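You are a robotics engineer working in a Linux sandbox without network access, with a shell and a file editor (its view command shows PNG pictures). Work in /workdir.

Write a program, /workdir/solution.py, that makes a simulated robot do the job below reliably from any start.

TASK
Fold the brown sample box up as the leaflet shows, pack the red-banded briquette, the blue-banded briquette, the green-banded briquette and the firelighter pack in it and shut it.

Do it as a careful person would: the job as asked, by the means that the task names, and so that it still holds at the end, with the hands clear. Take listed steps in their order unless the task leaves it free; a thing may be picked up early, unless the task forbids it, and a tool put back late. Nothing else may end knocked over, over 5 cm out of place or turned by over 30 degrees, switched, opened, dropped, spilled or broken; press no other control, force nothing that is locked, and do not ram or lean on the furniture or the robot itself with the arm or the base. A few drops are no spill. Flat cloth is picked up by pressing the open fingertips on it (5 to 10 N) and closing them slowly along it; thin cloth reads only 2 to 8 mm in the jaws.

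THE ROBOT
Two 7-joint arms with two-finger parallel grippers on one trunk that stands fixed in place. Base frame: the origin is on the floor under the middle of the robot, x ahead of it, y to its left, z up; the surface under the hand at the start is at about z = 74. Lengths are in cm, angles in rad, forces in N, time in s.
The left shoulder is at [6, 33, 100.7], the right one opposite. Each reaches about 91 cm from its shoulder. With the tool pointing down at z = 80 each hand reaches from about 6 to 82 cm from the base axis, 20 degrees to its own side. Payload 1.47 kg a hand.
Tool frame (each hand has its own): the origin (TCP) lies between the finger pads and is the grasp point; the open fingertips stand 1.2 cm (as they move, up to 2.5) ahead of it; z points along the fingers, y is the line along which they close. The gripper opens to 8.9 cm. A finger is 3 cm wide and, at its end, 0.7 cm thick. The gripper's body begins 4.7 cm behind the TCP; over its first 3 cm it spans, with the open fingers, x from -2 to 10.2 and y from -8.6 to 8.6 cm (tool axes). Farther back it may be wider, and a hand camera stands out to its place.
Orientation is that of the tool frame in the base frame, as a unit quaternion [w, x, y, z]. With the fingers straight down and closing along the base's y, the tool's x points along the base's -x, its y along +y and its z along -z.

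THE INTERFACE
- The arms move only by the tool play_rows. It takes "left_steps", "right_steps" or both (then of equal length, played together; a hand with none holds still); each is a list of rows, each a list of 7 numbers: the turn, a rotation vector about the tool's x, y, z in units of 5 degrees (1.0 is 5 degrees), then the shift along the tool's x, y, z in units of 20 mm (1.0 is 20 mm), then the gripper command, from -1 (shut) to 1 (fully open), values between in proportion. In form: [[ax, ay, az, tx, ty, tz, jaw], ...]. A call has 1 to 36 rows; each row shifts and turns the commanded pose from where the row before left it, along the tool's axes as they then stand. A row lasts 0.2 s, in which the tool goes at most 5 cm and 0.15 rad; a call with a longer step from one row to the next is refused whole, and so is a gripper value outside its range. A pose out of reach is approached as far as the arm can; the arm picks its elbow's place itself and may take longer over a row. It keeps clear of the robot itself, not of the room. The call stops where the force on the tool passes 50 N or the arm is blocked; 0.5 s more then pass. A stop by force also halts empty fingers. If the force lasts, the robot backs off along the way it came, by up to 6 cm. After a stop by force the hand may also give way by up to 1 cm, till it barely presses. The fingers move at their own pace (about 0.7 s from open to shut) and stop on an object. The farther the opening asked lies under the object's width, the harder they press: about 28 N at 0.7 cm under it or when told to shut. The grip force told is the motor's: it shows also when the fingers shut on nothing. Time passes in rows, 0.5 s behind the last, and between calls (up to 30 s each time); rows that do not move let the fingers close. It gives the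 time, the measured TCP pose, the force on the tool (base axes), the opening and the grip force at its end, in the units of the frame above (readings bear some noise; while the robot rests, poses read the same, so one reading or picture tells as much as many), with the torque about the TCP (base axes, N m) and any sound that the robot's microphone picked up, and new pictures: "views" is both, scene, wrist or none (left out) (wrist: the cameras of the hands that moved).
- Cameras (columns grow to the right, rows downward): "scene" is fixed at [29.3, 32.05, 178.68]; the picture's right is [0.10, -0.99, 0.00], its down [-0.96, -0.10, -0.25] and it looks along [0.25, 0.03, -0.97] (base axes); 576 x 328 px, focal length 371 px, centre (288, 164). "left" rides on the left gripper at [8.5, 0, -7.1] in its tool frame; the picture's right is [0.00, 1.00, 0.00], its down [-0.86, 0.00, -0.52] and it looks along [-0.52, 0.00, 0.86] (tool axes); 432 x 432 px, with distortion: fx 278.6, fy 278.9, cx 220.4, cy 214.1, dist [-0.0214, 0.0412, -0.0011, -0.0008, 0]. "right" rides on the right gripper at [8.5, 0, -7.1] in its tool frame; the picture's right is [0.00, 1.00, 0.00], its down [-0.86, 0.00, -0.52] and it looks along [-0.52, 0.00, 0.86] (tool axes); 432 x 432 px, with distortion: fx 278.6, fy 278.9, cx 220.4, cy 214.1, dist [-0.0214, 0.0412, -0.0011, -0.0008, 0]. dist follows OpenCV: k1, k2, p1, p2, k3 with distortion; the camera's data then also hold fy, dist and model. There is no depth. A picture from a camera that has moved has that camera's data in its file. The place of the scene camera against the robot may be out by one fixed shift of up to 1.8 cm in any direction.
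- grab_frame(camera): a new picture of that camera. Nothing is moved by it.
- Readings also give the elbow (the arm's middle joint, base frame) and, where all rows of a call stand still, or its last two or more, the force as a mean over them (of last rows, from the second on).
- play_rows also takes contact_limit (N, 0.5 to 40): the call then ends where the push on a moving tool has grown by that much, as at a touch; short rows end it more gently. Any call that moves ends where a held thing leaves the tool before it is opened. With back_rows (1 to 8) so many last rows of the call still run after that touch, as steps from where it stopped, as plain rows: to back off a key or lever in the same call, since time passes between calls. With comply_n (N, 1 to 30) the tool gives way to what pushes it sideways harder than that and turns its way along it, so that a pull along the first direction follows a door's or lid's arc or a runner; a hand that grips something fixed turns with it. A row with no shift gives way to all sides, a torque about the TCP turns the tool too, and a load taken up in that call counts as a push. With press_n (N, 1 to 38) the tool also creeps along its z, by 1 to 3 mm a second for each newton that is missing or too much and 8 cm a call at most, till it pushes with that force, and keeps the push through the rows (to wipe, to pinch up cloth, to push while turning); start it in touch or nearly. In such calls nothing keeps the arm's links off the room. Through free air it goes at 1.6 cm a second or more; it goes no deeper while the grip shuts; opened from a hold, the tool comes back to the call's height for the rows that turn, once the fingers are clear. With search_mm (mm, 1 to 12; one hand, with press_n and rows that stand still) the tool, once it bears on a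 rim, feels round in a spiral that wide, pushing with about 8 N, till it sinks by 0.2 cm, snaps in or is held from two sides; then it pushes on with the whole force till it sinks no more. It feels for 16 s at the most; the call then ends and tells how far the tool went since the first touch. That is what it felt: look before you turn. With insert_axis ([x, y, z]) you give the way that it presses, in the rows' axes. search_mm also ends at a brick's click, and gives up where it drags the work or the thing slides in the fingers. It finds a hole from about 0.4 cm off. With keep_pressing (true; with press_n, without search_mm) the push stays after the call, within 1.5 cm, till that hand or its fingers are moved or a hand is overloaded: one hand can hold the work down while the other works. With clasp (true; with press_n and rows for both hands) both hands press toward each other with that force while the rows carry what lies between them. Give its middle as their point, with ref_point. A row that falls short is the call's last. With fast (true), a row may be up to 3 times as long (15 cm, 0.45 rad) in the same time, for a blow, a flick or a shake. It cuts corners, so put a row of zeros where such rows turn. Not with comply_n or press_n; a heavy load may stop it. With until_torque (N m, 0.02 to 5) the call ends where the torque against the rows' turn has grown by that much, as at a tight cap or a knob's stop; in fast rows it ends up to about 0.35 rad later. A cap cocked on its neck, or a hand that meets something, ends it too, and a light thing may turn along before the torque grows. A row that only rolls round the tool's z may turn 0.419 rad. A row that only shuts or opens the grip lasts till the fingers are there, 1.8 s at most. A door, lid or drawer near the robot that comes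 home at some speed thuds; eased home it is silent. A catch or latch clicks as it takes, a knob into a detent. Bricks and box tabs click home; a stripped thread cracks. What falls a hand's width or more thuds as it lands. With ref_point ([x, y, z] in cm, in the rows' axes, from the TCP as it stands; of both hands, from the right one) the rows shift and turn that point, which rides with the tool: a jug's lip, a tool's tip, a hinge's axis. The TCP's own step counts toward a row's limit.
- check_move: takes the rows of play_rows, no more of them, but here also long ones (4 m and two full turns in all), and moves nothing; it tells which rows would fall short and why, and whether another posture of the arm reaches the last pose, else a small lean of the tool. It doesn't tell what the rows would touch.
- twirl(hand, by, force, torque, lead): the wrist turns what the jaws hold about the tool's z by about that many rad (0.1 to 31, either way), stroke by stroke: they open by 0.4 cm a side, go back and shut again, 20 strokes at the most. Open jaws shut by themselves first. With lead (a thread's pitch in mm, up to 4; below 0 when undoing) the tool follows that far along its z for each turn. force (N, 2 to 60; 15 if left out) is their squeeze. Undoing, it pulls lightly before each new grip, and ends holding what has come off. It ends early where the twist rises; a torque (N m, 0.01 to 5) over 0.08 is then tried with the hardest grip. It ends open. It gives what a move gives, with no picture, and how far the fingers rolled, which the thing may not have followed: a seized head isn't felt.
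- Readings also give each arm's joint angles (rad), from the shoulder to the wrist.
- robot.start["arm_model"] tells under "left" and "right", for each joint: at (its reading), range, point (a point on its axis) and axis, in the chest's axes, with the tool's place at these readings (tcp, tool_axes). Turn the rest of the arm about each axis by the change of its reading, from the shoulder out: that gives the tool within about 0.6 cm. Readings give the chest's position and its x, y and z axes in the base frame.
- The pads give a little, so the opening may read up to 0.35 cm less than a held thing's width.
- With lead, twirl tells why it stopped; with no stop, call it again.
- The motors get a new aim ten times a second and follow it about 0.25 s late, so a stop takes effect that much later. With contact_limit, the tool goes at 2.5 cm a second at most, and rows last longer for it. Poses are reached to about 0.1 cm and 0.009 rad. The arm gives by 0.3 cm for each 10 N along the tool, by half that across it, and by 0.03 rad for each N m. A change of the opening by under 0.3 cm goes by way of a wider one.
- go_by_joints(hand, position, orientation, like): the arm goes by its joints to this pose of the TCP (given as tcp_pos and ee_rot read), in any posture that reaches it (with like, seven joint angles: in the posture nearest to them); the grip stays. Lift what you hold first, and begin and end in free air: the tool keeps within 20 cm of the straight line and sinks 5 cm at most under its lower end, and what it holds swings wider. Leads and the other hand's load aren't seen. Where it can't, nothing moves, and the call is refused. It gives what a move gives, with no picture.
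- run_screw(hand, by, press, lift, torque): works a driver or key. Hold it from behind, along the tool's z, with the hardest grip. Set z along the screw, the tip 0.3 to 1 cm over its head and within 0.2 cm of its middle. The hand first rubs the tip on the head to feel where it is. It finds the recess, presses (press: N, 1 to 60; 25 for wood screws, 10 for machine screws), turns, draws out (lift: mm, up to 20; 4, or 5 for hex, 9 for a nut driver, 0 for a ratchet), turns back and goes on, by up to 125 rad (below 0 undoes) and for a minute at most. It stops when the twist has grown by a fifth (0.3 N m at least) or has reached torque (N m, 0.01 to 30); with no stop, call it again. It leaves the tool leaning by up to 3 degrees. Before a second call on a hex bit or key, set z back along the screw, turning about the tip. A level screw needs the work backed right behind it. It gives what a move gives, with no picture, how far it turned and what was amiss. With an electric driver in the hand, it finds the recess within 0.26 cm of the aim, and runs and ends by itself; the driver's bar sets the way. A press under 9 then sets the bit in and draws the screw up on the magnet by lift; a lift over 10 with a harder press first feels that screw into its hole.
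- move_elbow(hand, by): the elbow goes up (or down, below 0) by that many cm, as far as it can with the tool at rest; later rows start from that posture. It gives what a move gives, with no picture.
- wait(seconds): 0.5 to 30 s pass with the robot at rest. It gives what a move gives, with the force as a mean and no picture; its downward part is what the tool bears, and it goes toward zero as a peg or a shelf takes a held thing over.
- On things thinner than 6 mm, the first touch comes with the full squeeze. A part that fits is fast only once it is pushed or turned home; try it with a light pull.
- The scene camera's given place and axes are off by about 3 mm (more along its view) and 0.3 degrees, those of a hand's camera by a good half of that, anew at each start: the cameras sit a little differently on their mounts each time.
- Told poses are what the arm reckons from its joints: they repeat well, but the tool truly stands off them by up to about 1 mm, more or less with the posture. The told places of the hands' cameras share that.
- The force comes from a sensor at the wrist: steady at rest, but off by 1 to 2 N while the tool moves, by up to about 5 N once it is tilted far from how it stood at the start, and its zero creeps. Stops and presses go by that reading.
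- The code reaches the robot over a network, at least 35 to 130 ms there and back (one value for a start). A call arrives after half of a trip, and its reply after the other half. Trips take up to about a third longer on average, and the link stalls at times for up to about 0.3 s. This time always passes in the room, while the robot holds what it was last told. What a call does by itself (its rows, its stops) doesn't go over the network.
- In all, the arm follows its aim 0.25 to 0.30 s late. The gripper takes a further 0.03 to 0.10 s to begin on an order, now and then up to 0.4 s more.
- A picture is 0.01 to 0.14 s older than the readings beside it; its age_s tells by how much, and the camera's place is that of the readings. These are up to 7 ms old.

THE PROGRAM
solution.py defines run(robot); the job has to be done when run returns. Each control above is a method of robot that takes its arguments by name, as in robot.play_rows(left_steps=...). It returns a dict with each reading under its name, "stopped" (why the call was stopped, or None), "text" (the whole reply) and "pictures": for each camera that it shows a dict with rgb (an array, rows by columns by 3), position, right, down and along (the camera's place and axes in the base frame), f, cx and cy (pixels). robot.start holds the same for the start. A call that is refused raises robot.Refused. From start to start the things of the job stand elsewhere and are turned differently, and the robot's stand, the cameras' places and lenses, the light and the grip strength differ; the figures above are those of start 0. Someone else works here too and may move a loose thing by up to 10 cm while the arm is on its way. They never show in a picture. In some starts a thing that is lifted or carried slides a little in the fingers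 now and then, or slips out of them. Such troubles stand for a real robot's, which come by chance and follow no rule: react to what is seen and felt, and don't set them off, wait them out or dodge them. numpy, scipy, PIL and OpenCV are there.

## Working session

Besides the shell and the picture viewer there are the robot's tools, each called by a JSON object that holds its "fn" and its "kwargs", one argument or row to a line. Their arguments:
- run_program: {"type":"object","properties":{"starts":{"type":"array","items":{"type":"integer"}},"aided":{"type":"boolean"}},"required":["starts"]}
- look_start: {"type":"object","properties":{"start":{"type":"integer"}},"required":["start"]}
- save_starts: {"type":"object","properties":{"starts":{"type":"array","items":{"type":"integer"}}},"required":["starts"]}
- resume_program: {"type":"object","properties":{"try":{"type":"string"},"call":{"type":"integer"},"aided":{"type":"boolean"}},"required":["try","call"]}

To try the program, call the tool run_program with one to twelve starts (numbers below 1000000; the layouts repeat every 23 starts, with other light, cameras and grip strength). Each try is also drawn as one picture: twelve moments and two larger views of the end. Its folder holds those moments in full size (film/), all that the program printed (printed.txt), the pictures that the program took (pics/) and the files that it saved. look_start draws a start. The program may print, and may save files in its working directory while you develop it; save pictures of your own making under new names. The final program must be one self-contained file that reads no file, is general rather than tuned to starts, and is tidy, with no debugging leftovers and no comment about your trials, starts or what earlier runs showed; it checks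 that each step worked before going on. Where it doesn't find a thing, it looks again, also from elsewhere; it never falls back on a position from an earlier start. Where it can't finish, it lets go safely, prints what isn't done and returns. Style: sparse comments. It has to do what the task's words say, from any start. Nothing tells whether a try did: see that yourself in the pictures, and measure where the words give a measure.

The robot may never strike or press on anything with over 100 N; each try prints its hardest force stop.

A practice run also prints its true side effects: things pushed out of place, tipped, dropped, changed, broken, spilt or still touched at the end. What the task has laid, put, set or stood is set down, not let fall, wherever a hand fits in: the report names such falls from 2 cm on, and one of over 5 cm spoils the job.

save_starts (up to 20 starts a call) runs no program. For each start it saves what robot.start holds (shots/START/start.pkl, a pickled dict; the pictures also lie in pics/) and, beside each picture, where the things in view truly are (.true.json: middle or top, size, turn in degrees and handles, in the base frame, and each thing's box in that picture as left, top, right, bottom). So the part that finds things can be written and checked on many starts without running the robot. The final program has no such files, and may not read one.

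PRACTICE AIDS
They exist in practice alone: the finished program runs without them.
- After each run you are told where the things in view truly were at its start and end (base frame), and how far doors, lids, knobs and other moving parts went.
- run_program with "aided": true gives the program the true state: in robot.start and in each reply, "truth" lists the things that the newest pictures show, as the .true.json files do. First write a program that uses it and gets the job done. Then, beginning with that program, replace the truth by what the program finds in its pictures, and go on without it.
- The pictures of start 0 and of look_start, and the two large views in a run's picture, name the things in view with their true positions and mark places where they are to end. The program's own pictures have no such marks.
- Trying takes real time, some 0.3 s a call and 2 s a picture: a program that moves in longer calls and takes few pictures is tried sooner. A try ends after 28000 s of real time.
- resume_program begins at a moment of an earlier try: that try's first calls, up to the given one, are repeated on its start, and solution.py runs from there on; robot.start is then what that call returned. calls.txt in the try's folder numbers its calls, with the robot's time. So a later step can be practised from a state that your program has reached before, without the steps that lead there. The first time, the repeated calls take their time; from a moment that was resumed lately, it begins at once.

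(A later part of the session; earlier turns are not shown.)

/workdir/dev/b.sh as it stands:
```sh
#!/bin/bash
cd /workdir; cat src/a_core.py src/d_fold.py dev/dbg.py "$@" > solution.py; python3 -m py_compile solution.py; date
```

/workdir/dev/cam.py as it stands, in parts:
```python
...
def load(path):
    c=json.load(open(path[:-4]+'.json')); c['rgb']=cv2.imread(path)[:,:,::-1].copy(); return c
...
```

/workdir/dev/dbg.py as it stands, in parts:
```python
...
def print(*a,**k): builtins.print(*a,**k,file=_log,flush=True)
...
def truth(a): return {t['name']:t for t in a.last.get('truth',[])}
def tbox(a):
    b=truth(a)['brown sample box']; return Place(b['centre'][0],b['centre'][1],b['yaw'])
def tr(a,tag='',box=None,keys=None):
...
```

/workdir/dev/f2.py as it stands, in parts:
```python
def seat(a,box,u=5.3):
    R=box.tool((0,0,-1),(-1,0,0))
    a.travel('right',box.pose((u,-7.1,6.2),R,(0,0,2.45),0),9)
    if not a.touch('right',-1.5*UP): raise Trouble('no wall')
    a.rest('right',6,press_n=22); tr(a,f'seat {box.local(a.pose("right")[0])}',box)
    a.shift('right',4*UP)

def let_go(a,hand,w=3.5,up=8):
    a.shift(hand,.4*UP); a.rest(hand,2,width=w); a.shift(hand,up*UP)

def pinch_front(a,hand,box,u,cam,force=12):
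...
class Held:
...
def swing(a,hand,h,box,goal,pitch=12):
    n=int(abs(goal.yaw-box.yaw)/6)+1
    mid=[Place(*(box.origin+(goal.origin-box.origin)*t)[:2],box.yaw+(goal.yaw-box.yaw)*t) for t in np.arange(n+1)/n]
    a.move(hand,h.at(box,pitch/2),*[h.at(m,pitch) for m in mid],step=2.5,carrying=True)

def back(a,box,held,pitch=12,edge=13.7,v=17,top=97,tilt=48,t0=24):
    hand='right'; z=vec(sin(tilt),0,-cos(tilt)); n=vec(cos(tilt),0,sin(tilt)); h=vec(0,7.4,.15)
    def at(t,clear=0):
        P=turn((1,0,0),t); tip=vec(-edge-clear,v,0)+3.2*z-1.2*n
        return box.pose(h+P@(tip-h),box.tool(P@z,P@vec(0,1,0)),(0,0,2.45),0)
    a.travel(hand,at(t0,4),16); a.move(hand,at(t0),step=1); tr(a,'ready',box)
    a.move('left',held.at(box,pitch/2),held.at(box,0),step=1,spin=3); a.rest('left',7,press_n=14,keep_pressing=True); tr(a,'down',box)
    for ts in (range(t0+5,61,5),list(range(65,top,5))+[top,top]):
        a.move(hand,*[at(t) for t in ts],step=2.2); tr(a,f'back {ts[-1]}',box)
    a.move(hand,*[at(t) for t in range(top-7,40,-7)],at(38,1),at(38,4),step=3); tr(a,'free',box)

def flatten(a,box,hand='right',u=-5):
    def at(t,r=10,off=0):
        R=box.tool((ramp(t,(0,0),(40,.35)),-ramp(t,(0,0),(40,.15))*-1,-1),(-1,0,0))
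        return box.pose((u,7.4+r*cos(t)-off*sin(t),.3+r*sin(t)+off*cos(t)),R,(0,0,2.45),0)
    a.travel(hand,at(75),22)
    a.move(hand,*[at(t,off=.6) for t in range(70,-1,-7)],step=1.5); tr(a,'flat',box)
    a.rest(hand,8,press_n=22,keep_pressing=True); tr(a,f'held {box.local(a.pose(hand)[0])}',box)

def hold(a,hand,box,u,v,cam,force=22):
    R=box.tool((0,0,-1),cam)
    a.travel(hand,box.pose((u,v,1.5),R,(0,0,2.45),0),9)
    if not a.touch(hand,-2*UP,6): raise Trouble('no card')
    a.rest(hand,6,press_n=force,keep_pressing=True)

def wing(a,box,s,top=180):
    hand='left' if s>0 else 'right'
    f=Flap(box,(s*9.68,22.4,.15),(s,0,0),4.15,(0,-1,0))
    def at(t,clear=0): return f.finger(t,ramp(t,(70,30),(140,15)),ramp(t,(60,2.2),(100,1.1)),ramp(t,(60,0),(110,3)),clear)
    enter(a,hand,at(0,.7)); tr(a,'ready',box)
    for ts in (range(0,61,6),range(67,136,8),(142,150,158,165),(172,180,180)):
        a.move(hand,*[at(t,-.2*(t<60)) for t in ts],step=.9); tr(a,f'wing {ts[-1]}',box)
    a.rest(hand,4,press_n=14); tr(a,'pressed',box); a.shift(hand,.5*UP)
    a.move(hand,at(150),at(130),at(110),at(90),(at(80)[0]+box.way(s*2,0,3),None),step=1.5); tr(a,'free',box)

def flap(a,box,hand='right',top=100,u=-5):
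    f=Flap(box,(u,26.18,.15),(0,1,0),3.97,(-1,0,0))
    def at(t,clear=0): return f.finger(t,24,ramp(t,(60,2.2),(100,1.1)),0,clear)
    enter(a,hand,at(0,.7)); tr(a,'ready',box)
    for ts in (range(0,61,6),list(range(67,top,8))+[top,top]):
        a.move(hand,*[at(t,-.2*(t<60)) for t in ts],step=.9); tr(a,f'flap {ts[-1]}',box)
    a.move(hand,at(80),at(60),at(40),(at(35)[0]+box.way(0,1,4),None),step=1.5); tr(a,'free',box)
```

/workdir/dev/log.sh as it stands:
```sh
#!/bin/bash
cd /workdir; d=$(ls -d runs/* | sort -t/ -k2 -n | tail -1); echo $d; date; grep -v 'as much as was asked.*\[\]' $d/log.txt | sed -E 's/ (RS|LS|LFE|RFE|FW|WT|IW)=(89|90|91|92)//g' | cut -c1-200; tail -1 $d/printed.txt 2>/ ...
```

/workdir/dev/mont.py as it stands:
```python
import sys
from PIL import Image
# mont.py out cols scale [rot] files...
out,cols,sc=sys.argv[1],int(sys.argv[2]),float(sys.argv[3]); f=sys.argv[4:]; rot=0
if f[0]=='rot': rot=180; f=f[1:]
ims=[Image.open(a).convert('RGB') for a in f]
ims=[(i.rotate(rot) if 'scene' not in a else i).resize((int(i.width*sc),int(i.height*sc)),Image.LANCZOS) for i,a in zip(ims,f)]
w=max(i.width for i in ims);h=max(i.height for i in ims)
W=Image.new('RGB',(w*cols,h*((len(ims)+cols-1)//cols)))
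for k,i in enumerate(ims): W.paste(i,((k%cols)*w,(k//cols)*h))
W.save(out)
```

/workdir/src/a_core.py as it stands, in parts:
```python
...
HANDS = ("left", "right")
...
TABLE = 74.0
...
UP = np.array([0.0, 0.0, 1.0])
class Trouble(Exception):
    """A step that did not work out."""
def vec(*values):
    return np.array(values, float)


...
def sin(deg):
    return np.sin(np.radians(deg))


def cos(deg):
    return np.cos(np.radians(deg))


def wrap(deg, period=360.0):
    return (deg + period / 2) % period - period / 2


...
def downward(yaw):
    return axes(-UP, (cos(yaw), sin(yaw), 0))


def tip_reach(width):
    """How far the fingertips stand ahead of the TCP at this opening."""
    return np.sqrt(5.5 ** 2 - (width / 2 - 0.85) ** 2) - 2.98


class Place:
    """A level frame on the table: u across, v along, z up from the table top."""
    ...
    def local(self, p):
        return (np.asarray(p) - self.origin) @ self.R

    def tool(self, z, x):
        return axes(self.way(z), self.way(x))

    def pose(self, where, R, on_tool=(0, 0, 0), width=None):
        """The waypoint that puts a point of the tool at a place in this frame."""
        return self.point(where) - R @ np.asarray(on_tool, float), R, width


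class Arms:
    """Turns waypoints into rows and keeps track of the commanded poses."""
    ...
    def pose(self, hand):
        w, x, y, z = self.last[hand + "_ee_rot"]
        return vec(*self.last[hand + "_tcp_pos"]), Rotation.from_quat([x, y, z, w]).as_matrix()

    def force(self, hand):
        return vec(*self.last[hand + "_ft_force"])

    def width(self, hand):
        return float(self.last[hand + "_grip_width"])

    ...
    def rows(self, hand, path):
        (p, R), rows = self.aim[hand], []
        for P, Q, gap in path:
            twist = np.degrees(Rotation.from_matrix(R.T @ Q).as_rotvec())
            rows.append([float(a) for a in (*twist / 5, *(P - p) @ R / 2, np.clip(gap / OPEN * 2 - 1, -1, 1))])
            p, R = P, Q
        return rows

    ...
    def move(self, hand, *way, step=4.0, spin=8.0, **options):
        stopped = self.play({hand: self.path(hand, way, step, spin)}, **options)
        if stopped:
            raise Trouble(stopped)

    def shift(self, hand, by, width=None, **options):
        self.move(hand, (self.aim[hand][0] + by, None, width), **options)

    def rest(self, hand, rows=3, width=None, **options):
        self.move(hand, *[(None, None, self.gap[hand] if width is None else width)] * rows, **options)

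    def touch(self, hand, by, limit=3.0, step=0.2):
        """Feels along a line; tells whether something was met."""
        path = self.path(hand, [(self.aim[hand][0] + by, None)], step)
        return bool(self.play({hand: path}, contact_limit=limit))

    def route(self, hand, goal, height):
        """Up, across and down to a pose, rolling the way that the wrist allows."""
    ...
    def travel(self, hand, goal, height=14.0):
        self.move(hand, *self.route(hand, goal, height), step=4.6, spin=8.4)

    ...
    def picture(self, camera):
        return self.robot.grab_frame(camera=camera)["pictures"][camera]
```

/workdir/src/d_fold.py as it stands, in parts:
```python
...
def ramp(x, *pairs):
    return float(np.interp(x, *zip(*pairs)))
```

{"fn": "resume_program", "kwargs": {
  "try": "027_start0",
  "call": 77,
  "aided": true
}}

```text
start 0: the program crashed; ended at 217 s after 21 calls; force stops 0; side effects: sample box is still touched; sample box front is still touched; sample box inner is still touched; shirt pile is still touched; picture: runs/032_start0/film.png
truly, at the start (base frame, cm): brown sample box middle [54.4, 17.7, 74.1], turned -95.0 degrees; red-banded briquette middle [46.5, 36.4, 75.7], turned -24.0 degrees; brown sample box inside top [54.5, 17.6, 74.3], turned -95.0 degrees; blue-banded briquette middle [53.5, 46.6, 75.7], turned -35.0 degrees; green-banded briquette middle [66.3, 36.1, 75.7], turned -9.0 degrees; firelighter pack middle [70.2, 46.2, 75.3], turned -40.0 degrees; brown sample box right front ear middle [43.3, 6.0, 74.1], turned to -0.0 degrees (shut 90.0, open 0.0); brown sample box right side middle [53.2, 5.1, 74.1], turned to 0.0 degrees (shut 90.0, open 0.0); brown sample box front wall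 middle [44.5, 18.5, 74.1], turned to -0.0 degrees (shut 90.0, open 0.0); brown sample box wall top middle [41.7, 18.8, 74.1], turned to -0.0 degrees (shut 90.0, open 0.0); brown sample box inner wall middle [39.0, 19.0, 74.1], turned to -0.0 degrees (shut 90.0, open 0.0); brown sample box right back ear middle [63.0, 4.2, 74.1], turned to 0.0 degrees (shut 90.0, open 0.0); brown sample box back wall middle [64.2, 16.8, 74.1], turned to -0.0 degrees (shut 90.0, open 0.0); brown sample box left front ear middle [45.5, 31.1, 74.1], turned to -0.0 degrees (shut 90.0, open 0.0); brown sample box right lid wing middle [72.8, 4.4, 74.1], turned to 0.0 degrees (shut 90.0, open 0.0); brown sample box left side middle [55.5, 30.2, 74.1], turned to 0.0 degrees (shut 90.0, open 0.0)
truly, at the end (base frame, cm): brown sample box middle [60.9, 14.5, 74.2], turned 89.0 degrees; red-banded briquette middle [46.5, 36.4, 75.7], turned -24.0 degrees; brown sample box inside top [60.7, 14.5, 74.3], turned 89.0 degrees; blue-banded briquette middle [53.5, 46.6, 75.7], turned -35.0 degrees; green-banded briquette middle [66.3, 36.1, 75.7], turned -9.0 degrees; firelighter pack middle [70.2, 46.2, 75.3], turned -40.0 degrees; brown sample box inner wall middle [67.7, 14.5, 76.7], turned to 91.7 degrees (shut 90.0, open 0.0); brown sample box wall top middle [68.0, 14.4, 79.1], turned to 89.0 degrees (shut 90.0, open 0.0); brown sample box left front ear middle [67.9, 7.2, 76.6], turned to 89.6 degrees (shut 90.0, open 0.0); brown sample box left back ear middle [53.2, 7.1, 76.6], turned to 78.1 degrees (shut 90.0, open 0.0); brown sample box left side middle [60.8, 4.3, 76.6], turned to 89.4 degrees (shut 90.0, open 0.0); brown sample box right side middle [61.0, 24.7, 76.6], turned to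 89.1 degrees (shut 90.0, open 0.0); brown sample box left lid wing middle [41.5, 3.3, 76.2], turned to 24.6 degrees (shut 90.0, open 0.0); brown sample box right back ear middle [53.2, 22.1, 76.6], turned to 75.4 degrees (shut 90.0, open 0.0); brown sample box back wall middle [51.0, 14.6, 74.2], turned to -0.0 degrees (shut 90.0, open 0.0); brown sample box lid middle [41.8, 14.7, 75.4], turned to 10.7 degrees (shut 90.0, open 0.0)
truly, parts that move: brown sample box right front ear turns from 90 (shut) to 0 (open) degrees: -0 at the start, -0 to -0 on the way, -0 at the end; brown sample box right side turns from 90 (shut) to 0 (open) degrees: 0 at the start, 0 to 90.1 on the way, 89.1 at the end; brown sample box front wall turns from 90 (shut) to 0 (open) degrees: -0 at the start, -0 to 90.6 on the way, 89.8 at the end; brown sample box wall top turns from 90 (shut) to 0 (open) degrees: -0 at the start, -0 to 89.3 on the way, 89 at the end; brown sample box inner wall turns from 90 (shut) to 0 (open) degrees: -0 at the start, -0 to 101 on the way, 91.7 at the end; brown sample box right back ear turns from 90 (shut) to 0 (open) degrees: 0 at the start, 0 to 75.5 on the way, 75.4 at the end; brown sample box back wall turns from 90 (shut) to 0 (open) degrees: -0 at the start, -1.8 to 15.2 on the way, -0 at the end; brown sample box left front ear turns from 90 (shut) to 0 (open) degrees: -0 at the start, -0 to 90.1 on the way, 89.6 at the end
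Traceback (most recent call last):
  File "solution.py", line 445, in run
    back(a,goal,h); box=tbox(a)
    ~~~~^^^^^^^^^^
  File "solution.py", line 402, in back
    a.move(hand,*[at(t) for t in ts],step=2.2); tr(a,f'back {ts[-1]}',box)
    ~~~~~~^^^^^^^^^^^^^^^^^^^^^^^^^^^^^^^^^^^^
  File "solution.py", line 163, in move
    raise Trouble(stopped)
<run_path>.Trouble: stopped in row 8 (right hand): the arm was blocked (forearm on something outside); the commanded pose is now the measured one
```

```bash
cd /workdir; dev/log.sh
```

```text
runs/032_start0
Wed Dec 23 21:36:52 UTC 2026
169s  box(48.5,14.2,-89) RBE=75 LBE=78 WT=78 IW=101 lF[ 0.4  0.3 12.5]
   >> stopped in row 7 (right hand): the force on the tool changed by as much as was asked; the commanded pose now lies on the row's line, as far along as the tool got ['heard: click, click']
174s seat [ 5.26 -6.94  7.58] box(48.5,14.2,-89) RBE=75 LBE=78 lF[-0.4  2.  10.6] rF[ 8.8 -6.9 22.1]
193s pinched 0.94 box(48.6,13.8,-89) RBE=75 LBE=78 lF[ 0.4 -0.5  9.4]
201s turned box(60.7,14.5,90 tilt12) RBE=75 LBE=78 BW=-2
209s ready box(60.8,14.5,90 tilt12) LBE=78 BW=-2
213s down box(60.7,14.6,89 tilt2) LBE=78 BW=11 LID=7 LW=8 lF[ 2.   4.6 13.1] rF[-1.5 -2.1 -3.2]
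215s back 59 box(60.8,14.5,89 tilt3) LBE=78 BW=15 LID=32 LW=43 lF[ 0.9 -1.2 12.8] rF[-2.6  1.5 -4. ]
   >> stopped in row 8 (right hand): the arm was blocked (forearm on something outside); the commanded pose is now the measured one []
<run_path>.Trouble: stopped in row 8 (right hand): the arm was blocked (forearm on something outside); the commanded pose is now the measured one
```

```bash
cd /workdir
python3 - <<'E'
p='dev/f2.py'; s=open(p).read()
i=s.index('def back('); j=s.index('def flatten(')
s=s[:i]+'''def back(a,box,held,pitch=12,edge=13.5,rho=9.2,top=100,tilt=48,t0=30):
    hand='right'; z=vec(sin(tilt),0,-cos(tilt)); R=box.tool(z,(0,1,0))
    side=np.sign(R[2,1])
    def at(t,clear=0):
        return box.pose((-edge-clear,7.4+rho*cos(t),rho*sin(t)),R,(-1.5,1.2*side,2.45-3.2),0)
    a.travel(hand,at(t0,4),16); a.move(hand,at(t0),step=1); tr(a,'ready',box)
    a.move('left',held.at(box,pitch/2),held.at(box,0),step=1,spin=3); a.rest('left',7,press_n=14,keep_pressing=True); tr(a,'down',box)
    for ts in (range(t0+5,61,5),list(range(65,top,5))+[top,top]):
        a.move(hand,*[at(t) for t in ts],step=2.2); tr(a,f'back {ts[-1]}',box)
    a.move(hand,*[at(t) for t in range(top-7,40,-7)],at(38,1),at(38,4),step=3); tr(a,'free',box)

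def squeeze(a,box,s,stay=False,force=12):
    hand='right' if s>0 else 'left'
    R=box.tool((0,0,-1),(0,1,0))
    def at(v,z,w,out=.4): return box.pose((s*(10.3+out-w/2),v,z),R,(0,0,tip_reach(w)),w)
    a.travel(hand,at(10.8,6.5,3.5),9)
    a.move(hand,at(10.8,1.6,3.5),at(3.2,1.6,3.5),step=1.2); tr(a,'plough',box)
    a.move(hand,*[at(3.2,1.4,w,.15) for w in (3,2.4,1.8,1.2,.7)],(None,None,0),(None,None,0),(None,None,0)); tr(a,f'squeezed {a.width(hand)}',box)
    if stay:
        if not a.touch(hand,-1.6*UP): raise Trouble('no base')
        a.rest(hand,5,press_n=force,keep_pressing=True)
def unsqueeze(a,box,s):
    hand='right' if s>0 else 'left'
    R=box.tool((0,0,-1),(0,1,0))
    def at(v,z,w,out=.4): return box.pose((s*(10.3+out-w/2),v,z),R,(0,0,tip_reach(w)),w)
    a.shift(hand,.6*UP)
    a.move(hand,*[at(3.2,1.6,w) for w in (1.5,2.5,3.5,3.5)],at(10.8,1.6,3.5),at(10.8,7,3.5),step=1.5); tr(a,'free',box)

'''+s[j:]
open(p,'w').write(s)
E
cat > dev/e14.py <<'E'

def run(robot):
    a=Arms(robot); box=tbox(a); tr(a)
    seat(a,box)
    squeeze(a,box,1,True)
    let_go(a,'left'); box=tbox(a)
    squeeze(a,box,-1); unsqueeze(a,box,-1)
    a.travel('left',(vec(44,36,90),downward(0),0))
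    unsqueeze(a,box,1)
    a.travel('right',(vec(40,-15,94),downward(0),0)); box=tbox(a)
    pinch_front(a,'left',box,0,(-1,0,0)); box=tbox(a); tr(a,f'pinched {a.width("left")}',box)
    h=Held(a,'left',box); goal=Place(60.7,14.5,-270)
    swing(a,'left',h,box,goal); tr(a,'turned',box); a.picture('scene')
    back(a,goal,h); box=tbox(a)
    flatten(a,box); a.picture('scene')
    let_go(a,'left'); box=tbox(a); tr(a,'left off',box)
    wing(a,box,1)
    a.picture('scene')
E
dev/b.sh dev/f1.py dev/f2.py dev/e14.py
```

```text
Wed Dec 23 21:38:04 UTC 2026
```

{"fn": "resume_program", "kwargs": {
  "try": "027_start0",
  "call": 77,
  "aided": true
}}

```text
start 0: the program crashed; ended at 275 s after 46 calls; force stops 0; side effects: sample box lid is still touched; picture: runs/033_start0/film.png
truly, at the start (base frame, cm): brown sample box middle [54.4, 17.7, 74.1], turned -95.0 degrees; red-banded briquette middle [46.5, 36.4, 75.7], turned -24.0 degrees; brown sample box inside top [54.5, 17.6, 74.3], turned -95.0 degrees; blue-banded briquette middle [53.5, 46.6, 75.7], turned -35.0 degrees; green-banded briquette middle [66.3, 36.1, 75.7], turned -9.0 degrees; firelighter pack middle [70.2, 46.2, 75.3], turned -40.0 degrees; brown sample box right front ear middle [43.3, 6.0, 74.1], turned to -0.0 degrees (shut 90.0, open 0.0); brown sample box right side middle [53.2, 5.1, 74.1], turned to 0.0 degrees (shut 90.0, open 0.0); brown sample box front wall middle [44.5, 18.5, 74.1], turned to -0.0 degrees (shut 90.0, open 0.0); brown sample box wall top middle [41.7, 18.8, 74.1], turned to -0.0 degrees (shut 90.0, open 0.0); brown sample box inner wall middle [39.0, 19.0, 74.1], turned to -0.0 degrees (shut 90.0, open 0.0); brown sample box right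 back ear middle [63.0, 4.2, 74.1], turned to 0.0 degrees (shut 90.0, open 0.0); brown sample box back wall middle [64.2, 16.8, 74.1], turned to -0.0 degrees (shut 90.0, open 0.0); brown sample box left front ear middle [45.5, 31.1, 74.1], turned to -0.0 degrees (shut 90.0, open 0.0); brown sample box right lid wing middle [72.8, 4.4, 74.1], turned to 0.0 degrees (shut 90.0, open 0.0); brown sample box left side middle [55.5, 30.2, 74.1], turned to 0.0 degrees (shut 90.0, open 0.0)
truly, at the end (base frame, cm): brown sample box middle [61.1, 14.8, 74.4], turned 90.0 degrees; red-banded briquette middle [46.5, 36.4, 75.7], turned -24.0 degrees; brown sample box inside top [61.0, 14.9, 74.5], turned 90.0 degrees; blue-banded briquette middle [53.5, 46.6, 75.7], turned -35.0 degrees; green-banded briquette middle [66.3, 36.1, 75.7], turned -9.0 degrees; firelighter pack middle [70.2, 46.2, 75.3], turned -40.0 degrees; brown sample box lid middle [41.9, 15.0, 74.1], turned to 0.0 degrees (shut 90.0, open 0.0); brown sample box right lid wing middle [41.7, 26.5, 74.2], turned to 0.3 degrees (shut 90.0, open 0.0); brown sample box left lid wing middle [41.5, 3.4, 74.3], turned to 4.2 degrees (shut 90.0, open 0.0); brown sample box back wall middle [51.3, 14.9, 74.1], turned to 1.7 degrees (shut 90.0, open 0.0); brown sample box left back ear middle [54.2, 7.4, 76.7], turned to 96.3 degrees (shut 90.0, open 0.0); brown sample box lid flap middle [33.0, 15.0, 74.1], turned to -0.0 degrees (shut 90.0, open 0.0); brown sample box right back ear middle [54.7, 22.4, 76.6], turned to 103.1 degrees (shut 90.0, open 0.0); brown sample box left side middle [61.0, 4.7, 76.8], turned to 89.2 degrees (shut 90.0, open 0.0); brown sample box right side middle [61.1, 25.0, 76.9], turned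 to 90.1 degrees (shut 90.0, open 0.0); brown sample box left front ear middle [68.1, 7.5, 77.1], turned to 89.6 degrees (shut 90.0, open 0.0)
truly, parts that move: brown sample box right front ear turns from 90 (shut) to 0 (open) degrees: -0 at the start, -0 to -0 on the way, -0 at the end; brown sample box right side turns from 90 (shut) to 0 (open) degrees: 0 at the start, 0 to 90.4 on the way, 90.1 at the end; brown sample box front wall turns from 90 (shut) to 0 (open) degrees: -0 at the start, -0 to 90.6 on the way, 89.4 at the end; brown sample box wall top turns from 90 (shut) to 0 (open) degrees: -0 at the start, -0 to 89.2 on the way, 87.8 at the end; brown sample box inner wall turns from 90 (shut) to 0 (open) degrees: -0 at the start, -0 to 101 on the way, 91.3 at the end; brown sample box right back ear turns from 90 (shut) to 0 (open) degrees: 0 at the start, 0 to 172.1 on the way, 103.1 at the end; brown sample box back wall turns from 90 (shut) to 0 (open) degrees: -0 at the start, -1.9 to 90.9 on the way, 1.7 at the end; brown sample box left front ear turns from 90 (shut) to 0 (open) degrees: -0 at the start, -0 to 90.1 on the way, 89.6 at the end
Traceback (most recent call last):
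  File "solution.py", line 469, in run
    wing(a,box,1)
    ~~~~^^^^^^^^^
  File "solution.py", line 440, in wing
    enter(a,hand,at(0,.7)); tr(a,'ready',box)
    ~~~~~^^^^^^^^^^^^^^^^^
  File "solution.py", line 286, in enter
    if a.touch(hand,back*R[:,2],5,.5): raise Trouble('blocked')
                                       ^^^^^^^^^^^^^^^^^^^^^^^^
<run_path>.Trouble: blocked
```

```bash
cd /workdir; dev/log.sh
```

```text
runs/033_start0
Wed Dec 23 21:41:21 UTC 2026
169s  box(48.5,14.2,-89) RBE=75 LBE=78 WT=78 IW=101 lF[ 0.4  0.3 12.5]
   >> stopped in row 7 (right hand): the force on the tool changed by as much as was asked; the commanded pose now lies on the row's line, as far along as the tool got ['heard: click, click']
174s seat [ 5.26 -6.94  7.58] box(48.5,14.2,-89) RBE=75 LBE=78 lF[-0.4  2.  10.6] rF[ 8.8 -6.9 22.1]
182s plough box(48.5,14.2,-90) RBE=150 LBE=78 lF[-0.4  0.8 12.4] rF[-0.5 -0.6 -0.3]
185s squeezed 1.01 box(48.4,14.2,-90) RBE=172 LBE=78 lF[ 0.7  0.6 12.1] rF[-3.7  1.1 -0.4]
196s plough box(48.4,14.1,-89) RBE=172 LBE=152 lF[0.6 0.7 0.3] rF[-0.4 -2.1 11. ]
198s squeezed 1.04 box(48.4,14.2,-89) RBE=172 LBE=172 lF[5.7 1.1 0.7] rF[-0.5 -3.  12.9]
203s free box(48.5,14.3,-89 tilt1) RBE=172 LBE=96 rF[-2.6  0.  10.8]
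209s free box(49.9,13.1,-83) RBE=104 LBE=96
224s pinched 0.94 box(49.9,13.1,-83) RBE=103 LBE=96 lF[-2.7 -3.  10.9]
232s turned box(60.7,14.6,90 tilt12) RBE=103 LBE=96 BW=-2
240s ready box(60.7,14.5,90 tilt12) RBE=103 LBE=96
244s down box(60.5,14.6,88 tilt3) RBE=103 LBE=96 LID=6 LW=7 lF[ 2.5  4.  12.9] rF[-1.5 -1.6 -2.9]
245s back 60 box(60.7,14.7,89 tilt2) RBE=103 LBE=96 LID=7 LW=8 lF[ 2.2  0.7 12.7] rF[-2.8  1.6 -2.1]
248s back 100 box(61.2,14.9,90) LBE=101 BW=91 LID=-20 LW=17 lF[ 4.  -5.2 13.1] rF[-6.5  9.8  4.6]
250s free box(61.1,14.8,90) RBE=103 LBE=96 BW=35 LW=4 lF[ 4.2 -3.  13.7]
264s flat box(61.1,14.8,90) LBE=96 BW=8 LID=-8 LW=4 lF[ 3.1 -2.6 13.8]
265s held [-5.05 17.58  2.7 ] box(61.1,14.8,90) LBE=96 LW=4 lF[ 3.1 -3.  13.2] rF[-4.3  3.3 11.3]
269s left off box(61.1,14.8,90 tilt2) LBE=96 WT=88 BW=2 LW=4 rF[-7.   5.5 21.1]
<run_path>.Trouble: blocked
```

```bash
cd /workdir
python3 - <<'E'
from PIL import Image
import json
W=Image.new('RGB',(1280,640))
k=0
for st in (0,3,7,12):
    d=json.load(open(f'shots/{st}/pics/000_left.true.json')); d=d if isinstance(d,list) else d['things']
    im=Image.open(f'shots/{st}/pics/000_left.png')
    n=0
    for t in d:
        if ('briq' in t['name'] or 'pack' in t['name']) and 'box' in t and n<2:
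            l,tp,r,b=t['box']; cx,cy=(l+r)/2,(tp+b)/2
            if min(cx,cy)<40 or max(cx,cy)>390: continue
            W.paste(im.crop((cx-60,cy-60,cx+60,cy+60)).resize((320,320),Image.LANCZOS),((k%4)*320,(k//4)*320)); k+=1; n+=1
W.save('tmp/m.png'); print(k)
E
```

```text
8
```

View /workdir/tmp/m.png

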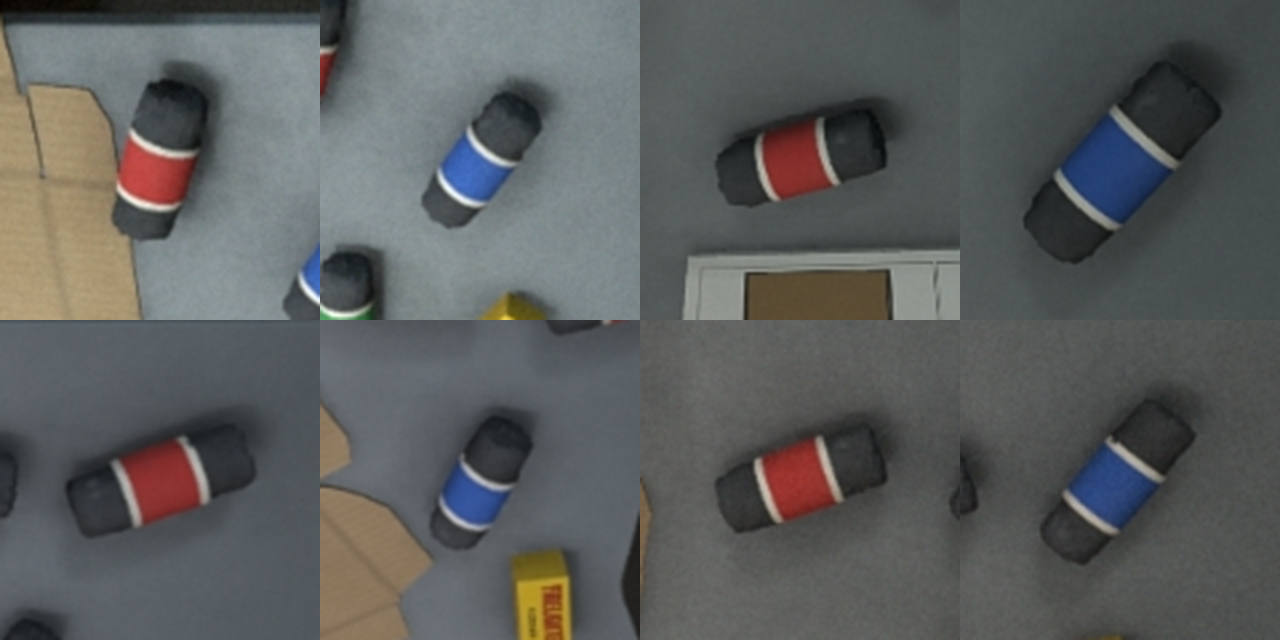

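```bash
cd /workdir
python3 - <<'E'
p='dev/f2.py'; s=open(p).read()
i=s.index('def back('); j=s.index('def flatten(')
s=s[:i]+'''def back(a,box,held,pitch=12,edge=13.5,rho=9.2,top=100,t0=30):
    hand='right'
    def at(t,clear=0):
        tilt=ramp(t,(30,48),(60,60)); R=box.tool((sin(tilt),0,-cos(tilt)),(0,1,0))
        return box.pose((-edge-clear,7.4+rho*cos(t),rho*sin(t)),R,(-1.5,1.2*np.sign(R[2,1]),2.45-ramp(t,(30,3.2),(60,2.5))),0)
    a.travel(hand,at(t0,4),16); a.move(hand,at(t0),step=1); tr(a,'ready',box)
    a.move('left',held.at(box,pitch/2),held.at(box,0),step=1,spin=3); a.rest('left',7,press_n=14,keep_pressing=True); tr(a,'down',box)
    for ts in (range(t0+5,61,5),range(65,86,5),list(range(90,top,5))+[top,top]):
        a.move(hand,*[at(t) for t in ts],step=2.2); tr(a,f'back {ts[-1]}',box)
    a.move(hand,*[at(t) for t in range(top-7,69,-7)],at(70,1.5),at(70,4.5),step=2); tr(a,'free',box)

def squeeze(a,box,s):
    hand='right' if s>0 else 'left'
    R=box.tool((0,0,-1),(0,1,0))
    def at(v,z,w,out=.4): return box.pose((s*(10.3+out-w/2),v,z),R,(0,0,tip_reach(w)),w)
    a.travel(hand,at(10.8,6.5,3.5),9)
    a.move(hand,at(10.8,2.4,3.5),at(3.0,2.4,3.5),step=1.2)
    a.move(hand,*[at(3,2.4,w,.05) for w in (3,2.5,2,1.5,1.5,1.5)]); tr(a,f'squeezed {a.width(hand)}',box)
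    a.move(hand,*[at(3,2.4,w) for w in (2.5,3.5,4.5,4.5)],at(3,7,4.5),step=1.5); tr(a,'free',box)

'''+s[j:]
s=s.replace("22.4,.15","22.8,.15").replace("(110,3))","(110,4))")
open(p,'w').write(s)
E
cat > dev/e14.py <<'E'

def run(robot):
    a=Arms(robot); box=tbox(a); tr(a)
    squeeze(a,box,1)
    R=box.tool((0,0,-1),(0,-1,0))
    a.travel('right',box.pose((5.3,-7.1,6.2),box.tool((0,0,-1),(1,0,0)),(0,0,2.45),0),9); a.touch('right',-1.5*UP); a.rest('right',6,press_n=16,keep_pressing=True)
    let_go(a,'left'); box=tbox(a)
    squeeze(a,box,-1)
    a.shift('right',3*UP)
    a.travel('right',(vec(40,-15,94),downward(0),0)); box=tbox(a)
    pinch_front(a,'left',box,0,(-1,0,0)); box=tbox(a); tr(a,f'pinched {a.width("left")}',box)
    h=Held(a,'left',box); goal=Place(59.5,14.5,-270)
    swing(a,'left',h,box,goal); tr(a,'turned',box)
    back(a,goal,h); box=tbox(a)
    flatten(a,box)
    let_go(a,'left'); box=tbox(a); tr(a,'left off',box)
    wing(a,box,1)
    a.picture('scene')
    hold(a,'left',box,6,16.5,(0,-1,0)) if 0 else None
E
dev/b.sh dev/f1.py dev/f2.py dev/e14.py
```

```text
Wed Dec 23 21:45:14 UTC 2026
```

{"fn": "resume_program", "kwargs": {
  "try": "027_start0",
  "call": 77,
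  "aided": true
}}

```text
start 0: the program ran to its end; ended at 282 s after 48 calls; force stops 0; side effects: sample box lid is still touched; picture: runs/034_start0/film.png
truly, at the start (base frame, cm): brown sample box middle [54.4, 17.7, 74.1], turned -95.0 degrees; red-banded briquette middle [46.5, 36.4, 75.7], turned -24.0 degrees; brown sample box inside top [54.5, 17.6, 74.3], turned -95.0 degrees; blue-banded briquette middle [53.5, 46.6, 75.7], turned -35.0 degrees; green-banded briquette middle [66.3, 36.1, 75.7], turned -9.0 degrees; firelighter pack middle [70.2, 46.2, 75.3], turned -40.0 degrees; brown sample box right front ear middle [43.3, 6.0, 74.1], turned to -0.0 degrees (shut 90.0, open 0.0); brown sample box right side middle [53.2, 5.1, 74.1], turned to 0.0 degrees (shut 90.0, open 0.0); brown sample box front wall middle [44.5, 18.5, 74.1], turned to -0.0 degrees (shut 90.0, open 0.0); brown sample box wall top middle [41.7, 18.8, 74.1], turned to -0.0 degrees (shut 90.0, open 0.0); brown sample box inner wall middle [39.0, 19.0, 74.1], turned to -0.0 degrees (shut 90.0, open 0.0); brown sample box right back ear middle [63.0, 4.2, 74.1], turned to 0.0 degrees (shut 90.0, open 0.0); brown sample box back wall middle [64.2, 16.8, 74.1], turned to -0.0 degrees (shut 90.0, open 0.0); brown sample box left front ear middle [45.5, 31.1, 74.1], turned to -0.0 degrees (shut 90.0, open 0.0); brown sample box right lid wing middle [72.8, 4.4, 74.1], turned to 0.0 degrees (shut 90.0, open 0.0); brown sample box left side middle [55.5, 30.2, 74.1], turned to 0.0 degrees (shut 90.0, open 0.0)
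truly, at the end (base frame, cm): brown sample box middle [60.1, 14.3, 74.4], turned 90.0 degrees; red-banded briquette middle [46.5, 36.4, 75.7], turned -24.0 degrees; brown sample box inside top [59.9, 14.3, 74.5], turned 90.0 degrees; blue-banded briquette middle [53.5, 46.6, 75.7], turned -35.0 degrees; green-banded briquette middle [66.3, 36.1, 75.7], turned -9.0 degrees; firelighter pack middle [70.2, 46.2, 75.3], turned -40.0 degrees; brown sample box lid middle [40.9, 14.1, 74.1], turned to 0.0 degrees (shut 90.0, open 0.0); brown sample box right lid wing middle [40.5, 23.6, 76.0], turned to 97.0 degrees (shut 90.0, open 0.0); brown sample box left lid wing middle [40.7, 2.6, 74.2], turned to 1.4 degrees (shut 90.0, open 0.0); brown sample box back wall middle [50.2, 14.2, 74.1], turned to 1.7 degrees (shut 90.0, open 0.0); brown sample box left back ear middle [53.1, 6.8, 76.7], turned to 90.7 degrees (shut 90.0, open 0.0); brown sample box lid flap middle [32.0, 14.1, 74.1], turned to -0.0 degrees (shut 90.0, open 0.0); brown sample box right back ear middle [53.0, 21.7, 76.7], turned to 91.2 degrees (shut 90.0, open 0.0); brown sample box left side middle [60.1, 4.1, 76.8], turned to 89.0 degrees (shut 90.0, open 0.0); brown sample box right side middle [60.0, 24.4, 76.8], turned to 89.0 degrees (shut 90.0, open 0.0); brown sample box inner wall middle [66.8, 14.3, 77.1], turned to 93.6 degrees (shut 90.0, open 0.0)
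truly, parts that move: brown sample box right front ear turns from 90 (shut) to 0 (open) degrees: -0 at the start, -0 to -0 on the way, -0 at the end; brown sample box right side turns from 90 (shut) to 0 (open) degrees: 0 at the start, 0 to 91.4 on the way, 89 at the end; brown sample box front wall turns from 90 (shut) to 0 (open) degrees: -0 at the start, -0 to 90.6 on the way, 89.4 at the end; brown sample box wall top turns from 90 (shut) to 0 (open) degrees: -0 at the start, -0 to 85.9 on the way, 85.5 at the end; brown sample box inner wall turns from 90 (shut) to 0 (open) degrees: -0 at the start, -0 to 101 on the way, 93.6 at the end; brown sample box right back ear turns from 90 (shut) to 0 (open) degrees: 0 at the start, 0 to 168.5 on the way, 91.2 at the end; brown sample box back wall turns from 90 (shut) to 0 (open) degrees: -0 at the start, -1.8 to 90.6 on the way, 1.7 at the end; brown sample box left front ear turns from 90 (shut) to 0 (open) degrees: -0 at the start, -0 to 90.1 on the way, 89.6 at the end
```

```bash
cd /workdir; dev/log.sh; tail -1 $(ls -d runs/* | tail -1)/calls.txt
```

```text
runs/034_start0
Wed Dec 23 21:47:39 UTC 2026
169s  box(48.5,14.2,-89) RBE=75 LBE=78 WT=78 IW=101 lF[ 0.4  0.3 12.5]
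178s squeezed 1.48 box(48.5,14.2,-90) RBE=168 LBE=78 WT=79 IW=100 lF[-0.2  0.8 11.9]
180s free box(48.5,14.2,-90) RBE=91 LBE=78 WT=79 IW=100 lF[-0.2  0.9 11.9]
   >> stopped in row 7 (right hand): the force on the tool changed by as much as was asked; the commanded pose now lies on the row's line, as far along as the tool got ['heard: click, click']
198s squeezed 1.3 box(48.5,14.3,-90) RBE=91 LBE=170 WT=85 IW=94 lF[0.2 0.7 0.4] rF[ 3.4 -2.5 15.5]
200s free box(48.6,14.3,-90) RBE=91 LBE=91 WT=85 IW=94 rF[ 2.7 -1.4 14.7]
215s pinched 0.94 box(48.8,14.2,-90) RBE=91 LBE=91 WT=86 IW=95 lF[-1.2 -1.1 10.6]
224s turned box(59.7,14.4,90 tilt12) RBE=91 LBE=91 WT=86 IW=95 BW=-2
231s ready box(59.7,14.4,90 tilt12) LBE=91 WT=86 IW=95 lF[-0.5 -0.8  0. ] rF[-0.2  0.  -0.9]
235s down box(59.5,14.5,89 tilt2) LBE=91 WT=86 IW=95 BW=17 LID=6 LW=7 lF[ 1.5  3.6 13.3] rF[-1.7 -1.9 -3.5]
237s back 60 box(59.7,14.4,90 tilt2) LBE=91 WT=86 IW=95 BW=48 LID=6 LW=7 lF[ 1.   1.7 13.4] rF[-1.1  0.6 -2.5]
239s back 85 box(59.8,14.3,90) LBE=91 WT=86 IW=95 BW=78 LID=6 LW=5 lF[ 0.7  1.4 12.5] rF[-1.3  1.9 -0.7]
240s back 100 box(60.0,14.3,91) LBE=92 WT=86 IW=95 BW=91 LID=10 LW=11 lF[ 1.2 -2.1 12.3] rF[-2.8  6.   1.7]
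242s free box(60.0,14.3,91) RBE=91 LBE=91 WT=86 IW=95 BW=34 lF[ 0.5 -1.5 13.7]
255s flat box(60.0,14.3,91) LBE=91 WT=86 IW=95 BW=5 LID=-2 lF[ 0.3 -1.9 13.8]
258s held [-4.88 17.4   2.66] box(60.0,14.3,91) LBE=91 WT=86 IW=95 lF[ 0.1 -2.6 13.2] rF[-8.4  4.  21.8]
262s left off box(60.0,14.4,91 tilt1) LBE=91 WT=86 IW=94 rF[-7.8  3.6 21.5]
268s ready box(60.0,14.4,91 tilt1) RBE=91 LBE=91 rF[-7.   3.2 21.2]
271s wing 60 box(60.0,14.4,91 tilt1) RBE=91 LBE=91 RW=61 lF[ 2.7 -1.6 -3.6] rF[-7.2  3.2 21.3]
274s wing 131 box(60.1,14.2,90 tilt2) RBE=91 LBE=91 IW=94 BW=2 RW=130 lF[2.6 0.6 1.2] rF[-6.1  2.5 21.9]
276s wing 165 box(60.1,14.2,90 tilt2) RBE=91 LBE=91 IW=94 BW=2 RW=164 lF[ 1.6 -0.3  2.6] rF[-6.6  2.6 22.4]
277s wing 180 box(60.1,14.3,90 tilt2) RBE=91 LBE=91 IW=94 BW=2 RW=172 lF[ 1.8  1.5 10.4] rF[-6.2  2.5 22. ]
278s pressed box(60.1,14.3,90 tilt2) RBE=91 LBE=91 IW=94 BW=2 RW=172 lF[ 2.3  1.9 11.4] rF[-6.2  2.3 22.4]
281s free box(60.1,14.3,90 tilt2) RBE=91 LBE=91 IW=94 BW=2 RW=97 lF[-0.4 -0.7  0.3] rF[-6.3  2.4 22.4]
125 281.5 s grab_frame
```

```bash
cd /workdir; python3 - <<'E'
p='dev/f2.py'; s=open(p).read()
s=s.replace("(142,150,158,165),(172,180,180))","(142,150,158,165),(top,top,top))").replace("def wing(a,box,s,top=180)","def wing(a,box,s,top=170)")
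s=s.replace("    a.rest(hand,4,press_n=14); tr(a,'pressed',box); a.shift(hand,.5*UP)\n","")
s=s.replace("rho=9.2,top=100","rho=9.2,top=96")
s+='''
def pack(a,box,name,u):
    t=START[name]; yaw=wrap(t['yaw'],180); R=downward(yaw); c=vec(*t['centre'][:2],TABLE)
    def at(z,w): return c+(z+tip_reach(w))*UP,R,w
    a.travel('left',at(5,6.5),12)
    z=.9 if 'briq' in name else .8
    a.move('left',at(z+.4,6.5),at(z,4.2),(None,None,2.5),(None,None,2.5),(None,None,2.5),step=2); w=a.width('left')
    f0=a.force('left')
    R2=box.tool((0,0,-1),(0,-1,0))
    def to(h,w=2.5): return box.pose((u,.2,.3+z+h),R2,(0,0,tip_reach(3.5)),w)
    a.move('left',*a.route('left',to(7),11.5),carrying=True); a.rest('left',3); print(name,w,a.width('left'),'weight',a.force('left'))
    a.move('left',to(.5),step=1.5); a.touch('left',-.8*UP,4); tr(a,f'down {box.local(a.pose("left")[0])}',box)
    a.rest('left',3,width=w+.7); a.shift('left',7*UP,step=1.5)
    print([(k[:5],box.local(vec(*v['centre']))) for k,v in truth(a).items() if 'briq' in k or 'pack' in k])
START={'red-banded briquette':dict(centre=[46.5,36.4],yaw=-24),'blue-banded briquette':dict(centre=[53.5,46.6],yaw=-35),'green-banded briquette':dict(centre=[66.3,36.1],yaw=-9),'firelighter pack':dict(centre=[70.2,46.2],yaw=-40)}
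'''
open(p,'w').write(s)
E
cat > dev/e16.py <<'E'

def run(robot):
    a=Arms(robot); box=tbox(a); tr(a); a.pressed['right']=True
    a.shift('right',4*UP); a.travel('right',(vec(38,-12,90),downward(0),0),12)
    hold(a,'left',box,4,17,(1,0,0)); box=tbox(a); tr(a,'held',box)
    wing(a,box,-1)
    flap(a,box)
    a.travel('right',(vec(38,-15,92),downward(0),0),14)
    a.shift('left',4*UP); box=tbox(a)
    pinch_front(a,'left',box,0,(-1,0,0)); box=tbox(a); tr(a,f'pinched {a.width("left")}',box)
    h=Held(a,'left',box); goal=Place(49.5,14.5,90)
    swing(a,'left',h,box,goal)
    back(a,goal,h,edge=9.85); box=tbox(a)
    a.travel('right',(vec(38,-15,92),downward(0),0),14)
    let_go(a,'left'); box=tbox(a); tr(a,'left off',box)
    for n,u in (('firelighter pack',-6.4),('red-banded briquette',6.5),('blue-banded briquette',2.4),('green-banded briquette',-1.7)):
        pack(a,box,n,u)
    a.travel('left',(vec(55,36,96),downward(0),0),14); tr(a,'packed')
    a.picture('scene')
E
dev/b.sh dev/f1.py dev/f2.py dev/e16.py
```

```text
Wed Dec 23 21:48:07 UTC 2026
```

{"fn": "resume_program", "kwargs": {
  "try": "034_start0",
  "call": 125,
  "aided": true
}}

```text
start 0: the program crashed; ended at 312 s after 13 calls; force stops 0; side effects: sample box lid is still touched; picture: runs/035_start0/film.png
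truly, at the start (base frame, cm): brown sample box middle [54.4, 17.7, 74.1], turned -95.0 degrees; red-banded briquette middle [46.5, 36.4, 75.7], turned -24.0 degrees; brown sample box inside top [54.5, 17.6, 74.3], turned -95.0 degrees; blue-banded briquette middle [53.5, 46.6, 75.7], turned -35.0 degrees; green-banded briquette middle [66.3, 36.1, 75.7], turned -9.0 degrees; firelighter pack middle [70.2, 46.2, 75.3], turned -40.0 degrees; brown sample box right front ear middle [43.3, 6.0, 74.1], turned to -0.0 degrees (shut 90.0, open 0.0); brown sample box right side middle [53.2, 5.1, 74.1], turned to 0.0 degrees (shut 90.0, open 0.0); brown sample box front wall middle [44.5, 18.5, 74.1], turned to -0.0 degrees (shut 90.0, open 0.0); brown sample box wall top middle [41.7, 18.8, 74.1], turned to -0.0 degrees (shut 90.0, open 0.0); brown sample box inner wall middle [39.0, 19.0, 74.1], turned to -0.0 degrees (shut 90.0, open 0.0); brown sample box right back ear middle [63.0, 4.2, 74.1], turned to 0.0 degrees (shut 90.0, open 0.0); brown sample box back wall middle [64.2, 16.8, 74.1], turned to -0.0 degrees (shut 90.0, open 0.0); brown sample box left front ear middle [45.5, 31.1, 74.1], turned to -0.0 degrees (shut 90.0, open 0.0); brown sample box right lid wing middle [72.8, 4.4, 74.1], turned to 0.0 degrees (shut 90.0, open 0.0); brown sample box left side middle [55.5, 30.2, 74.1], turned to 0.0 degrees (shut 90.0, open 0.0)
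truly, at the end (base frame, cm): brown sample box middle [60.3, 14.4, 74.7], turned 91.0 degrees; red-banded briquette middle [46.5, 36.4, 75.7], turned -24.0 degrees; brown sample box inside top [60.1, 14.4, 74.8], turned 91.0 degrees; blue-banded briquette middle [53.5, 46.6, 75.7], turned -35.0 degrees; green-banded briquette middle [66.3, 36.1, 75.7], turned -9.0 degrees; firelighter pack middle [70.2, 46.2, 75.3], turned -40.0 degrees; brown sample box lid middle [41.1, 14.1, 74.1], turned to 0.0 degrees (shut 90.0, open 0.0); brown sample box right lid wing middle [40.6, 23.5, 76.0], turned to 97.0 degrees (shut 90.0, open 0.0); brown sample box back wall middle [50.5, 14.2, 74.1], turned to 4.2 degrees (shut 90.0, open 0.0); brown sample box right back ear middle [53.0, 21.7, 76.7], turned to 91.1 degrees (shut 90.0, open 0.0); brown sample box lid flap middle [32.2, 13.9, 74.1], turned to -0.0 degrees (shut 90.0, open 0.0); brown sample box left lid wing middle [41.0, 4.3, 76.0], turned to 87.9 degrees (shut 90.0, open 0.0); brown sample box left back ear middle [53.2, 6.8, 76.7], turned to 90.7 degrees (shut 90.0, open 0.0); brown sample box right side middle [60.0, 24.6, 77.2], turned to 89.0 degrees (shut 90.0, open 0.0); brown sample box left side middle [60.3, 4.2, 77.2], turned to 89.0 degrees (shut 90.0, open 0.0); brown sample box inner wall middle [66.8, 14.5, 77.7], turned to 93.6 degrees (shut 90.0, open 0.0)
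truly, parts that move: brown sample box right front ear turns from 90 (shut) to 0 (open) degrees: -0 at the start, -0 to -0 on the way, -0 at the end; brown sample box right side turns from 90 (shut) to 0 (open) degrees: 0 at the start, 0 to 91.4 on the way, 89 at the end; brown sample box front wall turns from 90 (shut) to 0 (open) degrees: -0 at the start, -0 to 90.6 on the way, 89.4 at the end; brown sample box wall top turns from 90 (shut) to 0 (open) degrees: -0 at the start, -0 to 85.9 on the way, 85.5 at the end; brown sample box inner wall turns from 90 (shut) to 0 (open) degrees: -0 at the start, -0 to 101 on the way, 93.6 at the end; brown sample box right back ear turns from 90 (shut) to 0 (open) degrees: 0 at the start, 0 to 168.5 on the way, 91.1 at the end; brown sample box back wall turns from 90 (shut) to 0 (open) degrees: -0 at the start, -1.8 to 90.6 on the way, 4.2 at the end; brown sample box left front ear turns from 90 (shut) to 0 (open) degrees: -0 at the start, -0 to 90.1 on the way, 89.6 at the end
Traceback (most recent call last):
  File "solution.py", line 465, in run
    flap(a,box)
    ~~~~^^^^^^^
  File "solution.py", line 440, in flap
    enter(a,hand,at(0,.7)); tr(a,'ready',box)
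    ~~~~~^^^^^^^^^^^^^^^^^
  File "solution.py", line 285, in enter
    a.travel(hand,(p-back*R[:,2],R,w),9)
    ~~~~~~~~^^^^^^^^^^^^^^^^^^^^^^^^^^^^
  File "solution.py", line 199, in travel
    self.move(hand, *self.route(hand, goal, height), step=4.6, spin=8.4)
    ~~~~~~~~~^^^^^^^^^^^^^^^^^^^^^^^^^^^^^^^^^^^^^^^^^^^^^^^^^^^^^^^^^^^
  File "solution.py", line 163, in move
    raise Trouble(stopped)
<run_path>.Trouble: the right hand fell 6.6 cm short
```

```bash
cd /workdir; dev/log.sh | sed -E 's/ [LR]BE=9[012]//g; s/ IW=9[3-5]//; s/ WT=8[5-8]//'; tail -1 $(ls -d runs/* | tail -1)/calls.txt
```

```text
runs/035_start0
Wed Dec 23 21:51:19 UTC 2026
282s  box(60.1,14.3,90 tilt2) BW=2 RW=97 rF[-2.2 -6.2 22.4]
294s held box(60.1,14.2,90 tilt4) BW=4 RW=97 lF[ 3.8  8.1 22.5]
298s ready box(60.1,14.2,90 tilt4) BW=4 RW=97 lF[ 3.3  7.8 22.1]
301s wing 60 box(60.1,14.2,90 tilt4) BW=4 LW=61 RW=97 lF[ 3.7  6.1 21.2] rF[-2.8 -0.6 -3.9]
304s wing 131 box(60.3,14.4,91 tilt4) BW=4 LW=128 RW=97 lF[ 2.3  5.  22.4] rF[-3.   0.5  1.1]
305s wing 165 box(60.3,14.4,91 tilt4) BW=4 LW=161 RW=97 lF[ 2.6  5.  21.6] rF[-0.3 -0.1  2.8]
307s wing 170 box(60.3,14.4,91 tilt4) BW=4 LW=165 RW=97 lF[ 2.3  5.  22. ] rF[-0.8  0.2  2.8]
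309s free box(60.3,14.4,91 tilt4) BW=4 LW=88 RW=97 lF[ 2.5  4.8 21.7]
<run_path>.Trouble: the right hand fell 6.6 cm short
138 312.3 s play_rows
```

```bash
cd /workdir; cat >> dev/dbg.py <<'E'
_play=Arms.play
def play(self,paths,*x,**o):
    s=_play(self,paths,*x,**o)
    if s and 'short' in s:
        print('TEXT',self.last['text'][:60],'...',self.last['text'][-260:].replace('\n',' | '))
        for h in HANDS: print(h,self.pose(h)[0],np.degrees(self.last[h+'_joint angles']).round(),self.last[h+'_elbow'])
        for h,p in paths.items():
            print('goal',h,p[-1][0])
            try: print('CHECK',self.robot.check_move(**{h+'_steps':self.rows(h,p[-1:])})['text'])
            except Exception as e: print(e)
    return s
Arms.play=play
E
dev/b.sh dev/f1.py dev/f2.py dev/e16.py; python3 dev/mont.py tmp/m.png 1 1 $(ls runs/035_start0/film/*.png | tail -1); cat runs/035_start0/calls.txt | tail -4
```

```text
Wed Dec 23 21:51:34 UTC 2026
135 305.4 s play_rows
136 306.6 s play_rows
137 309.0 s play_rows
138 312.3 s play_rows
```

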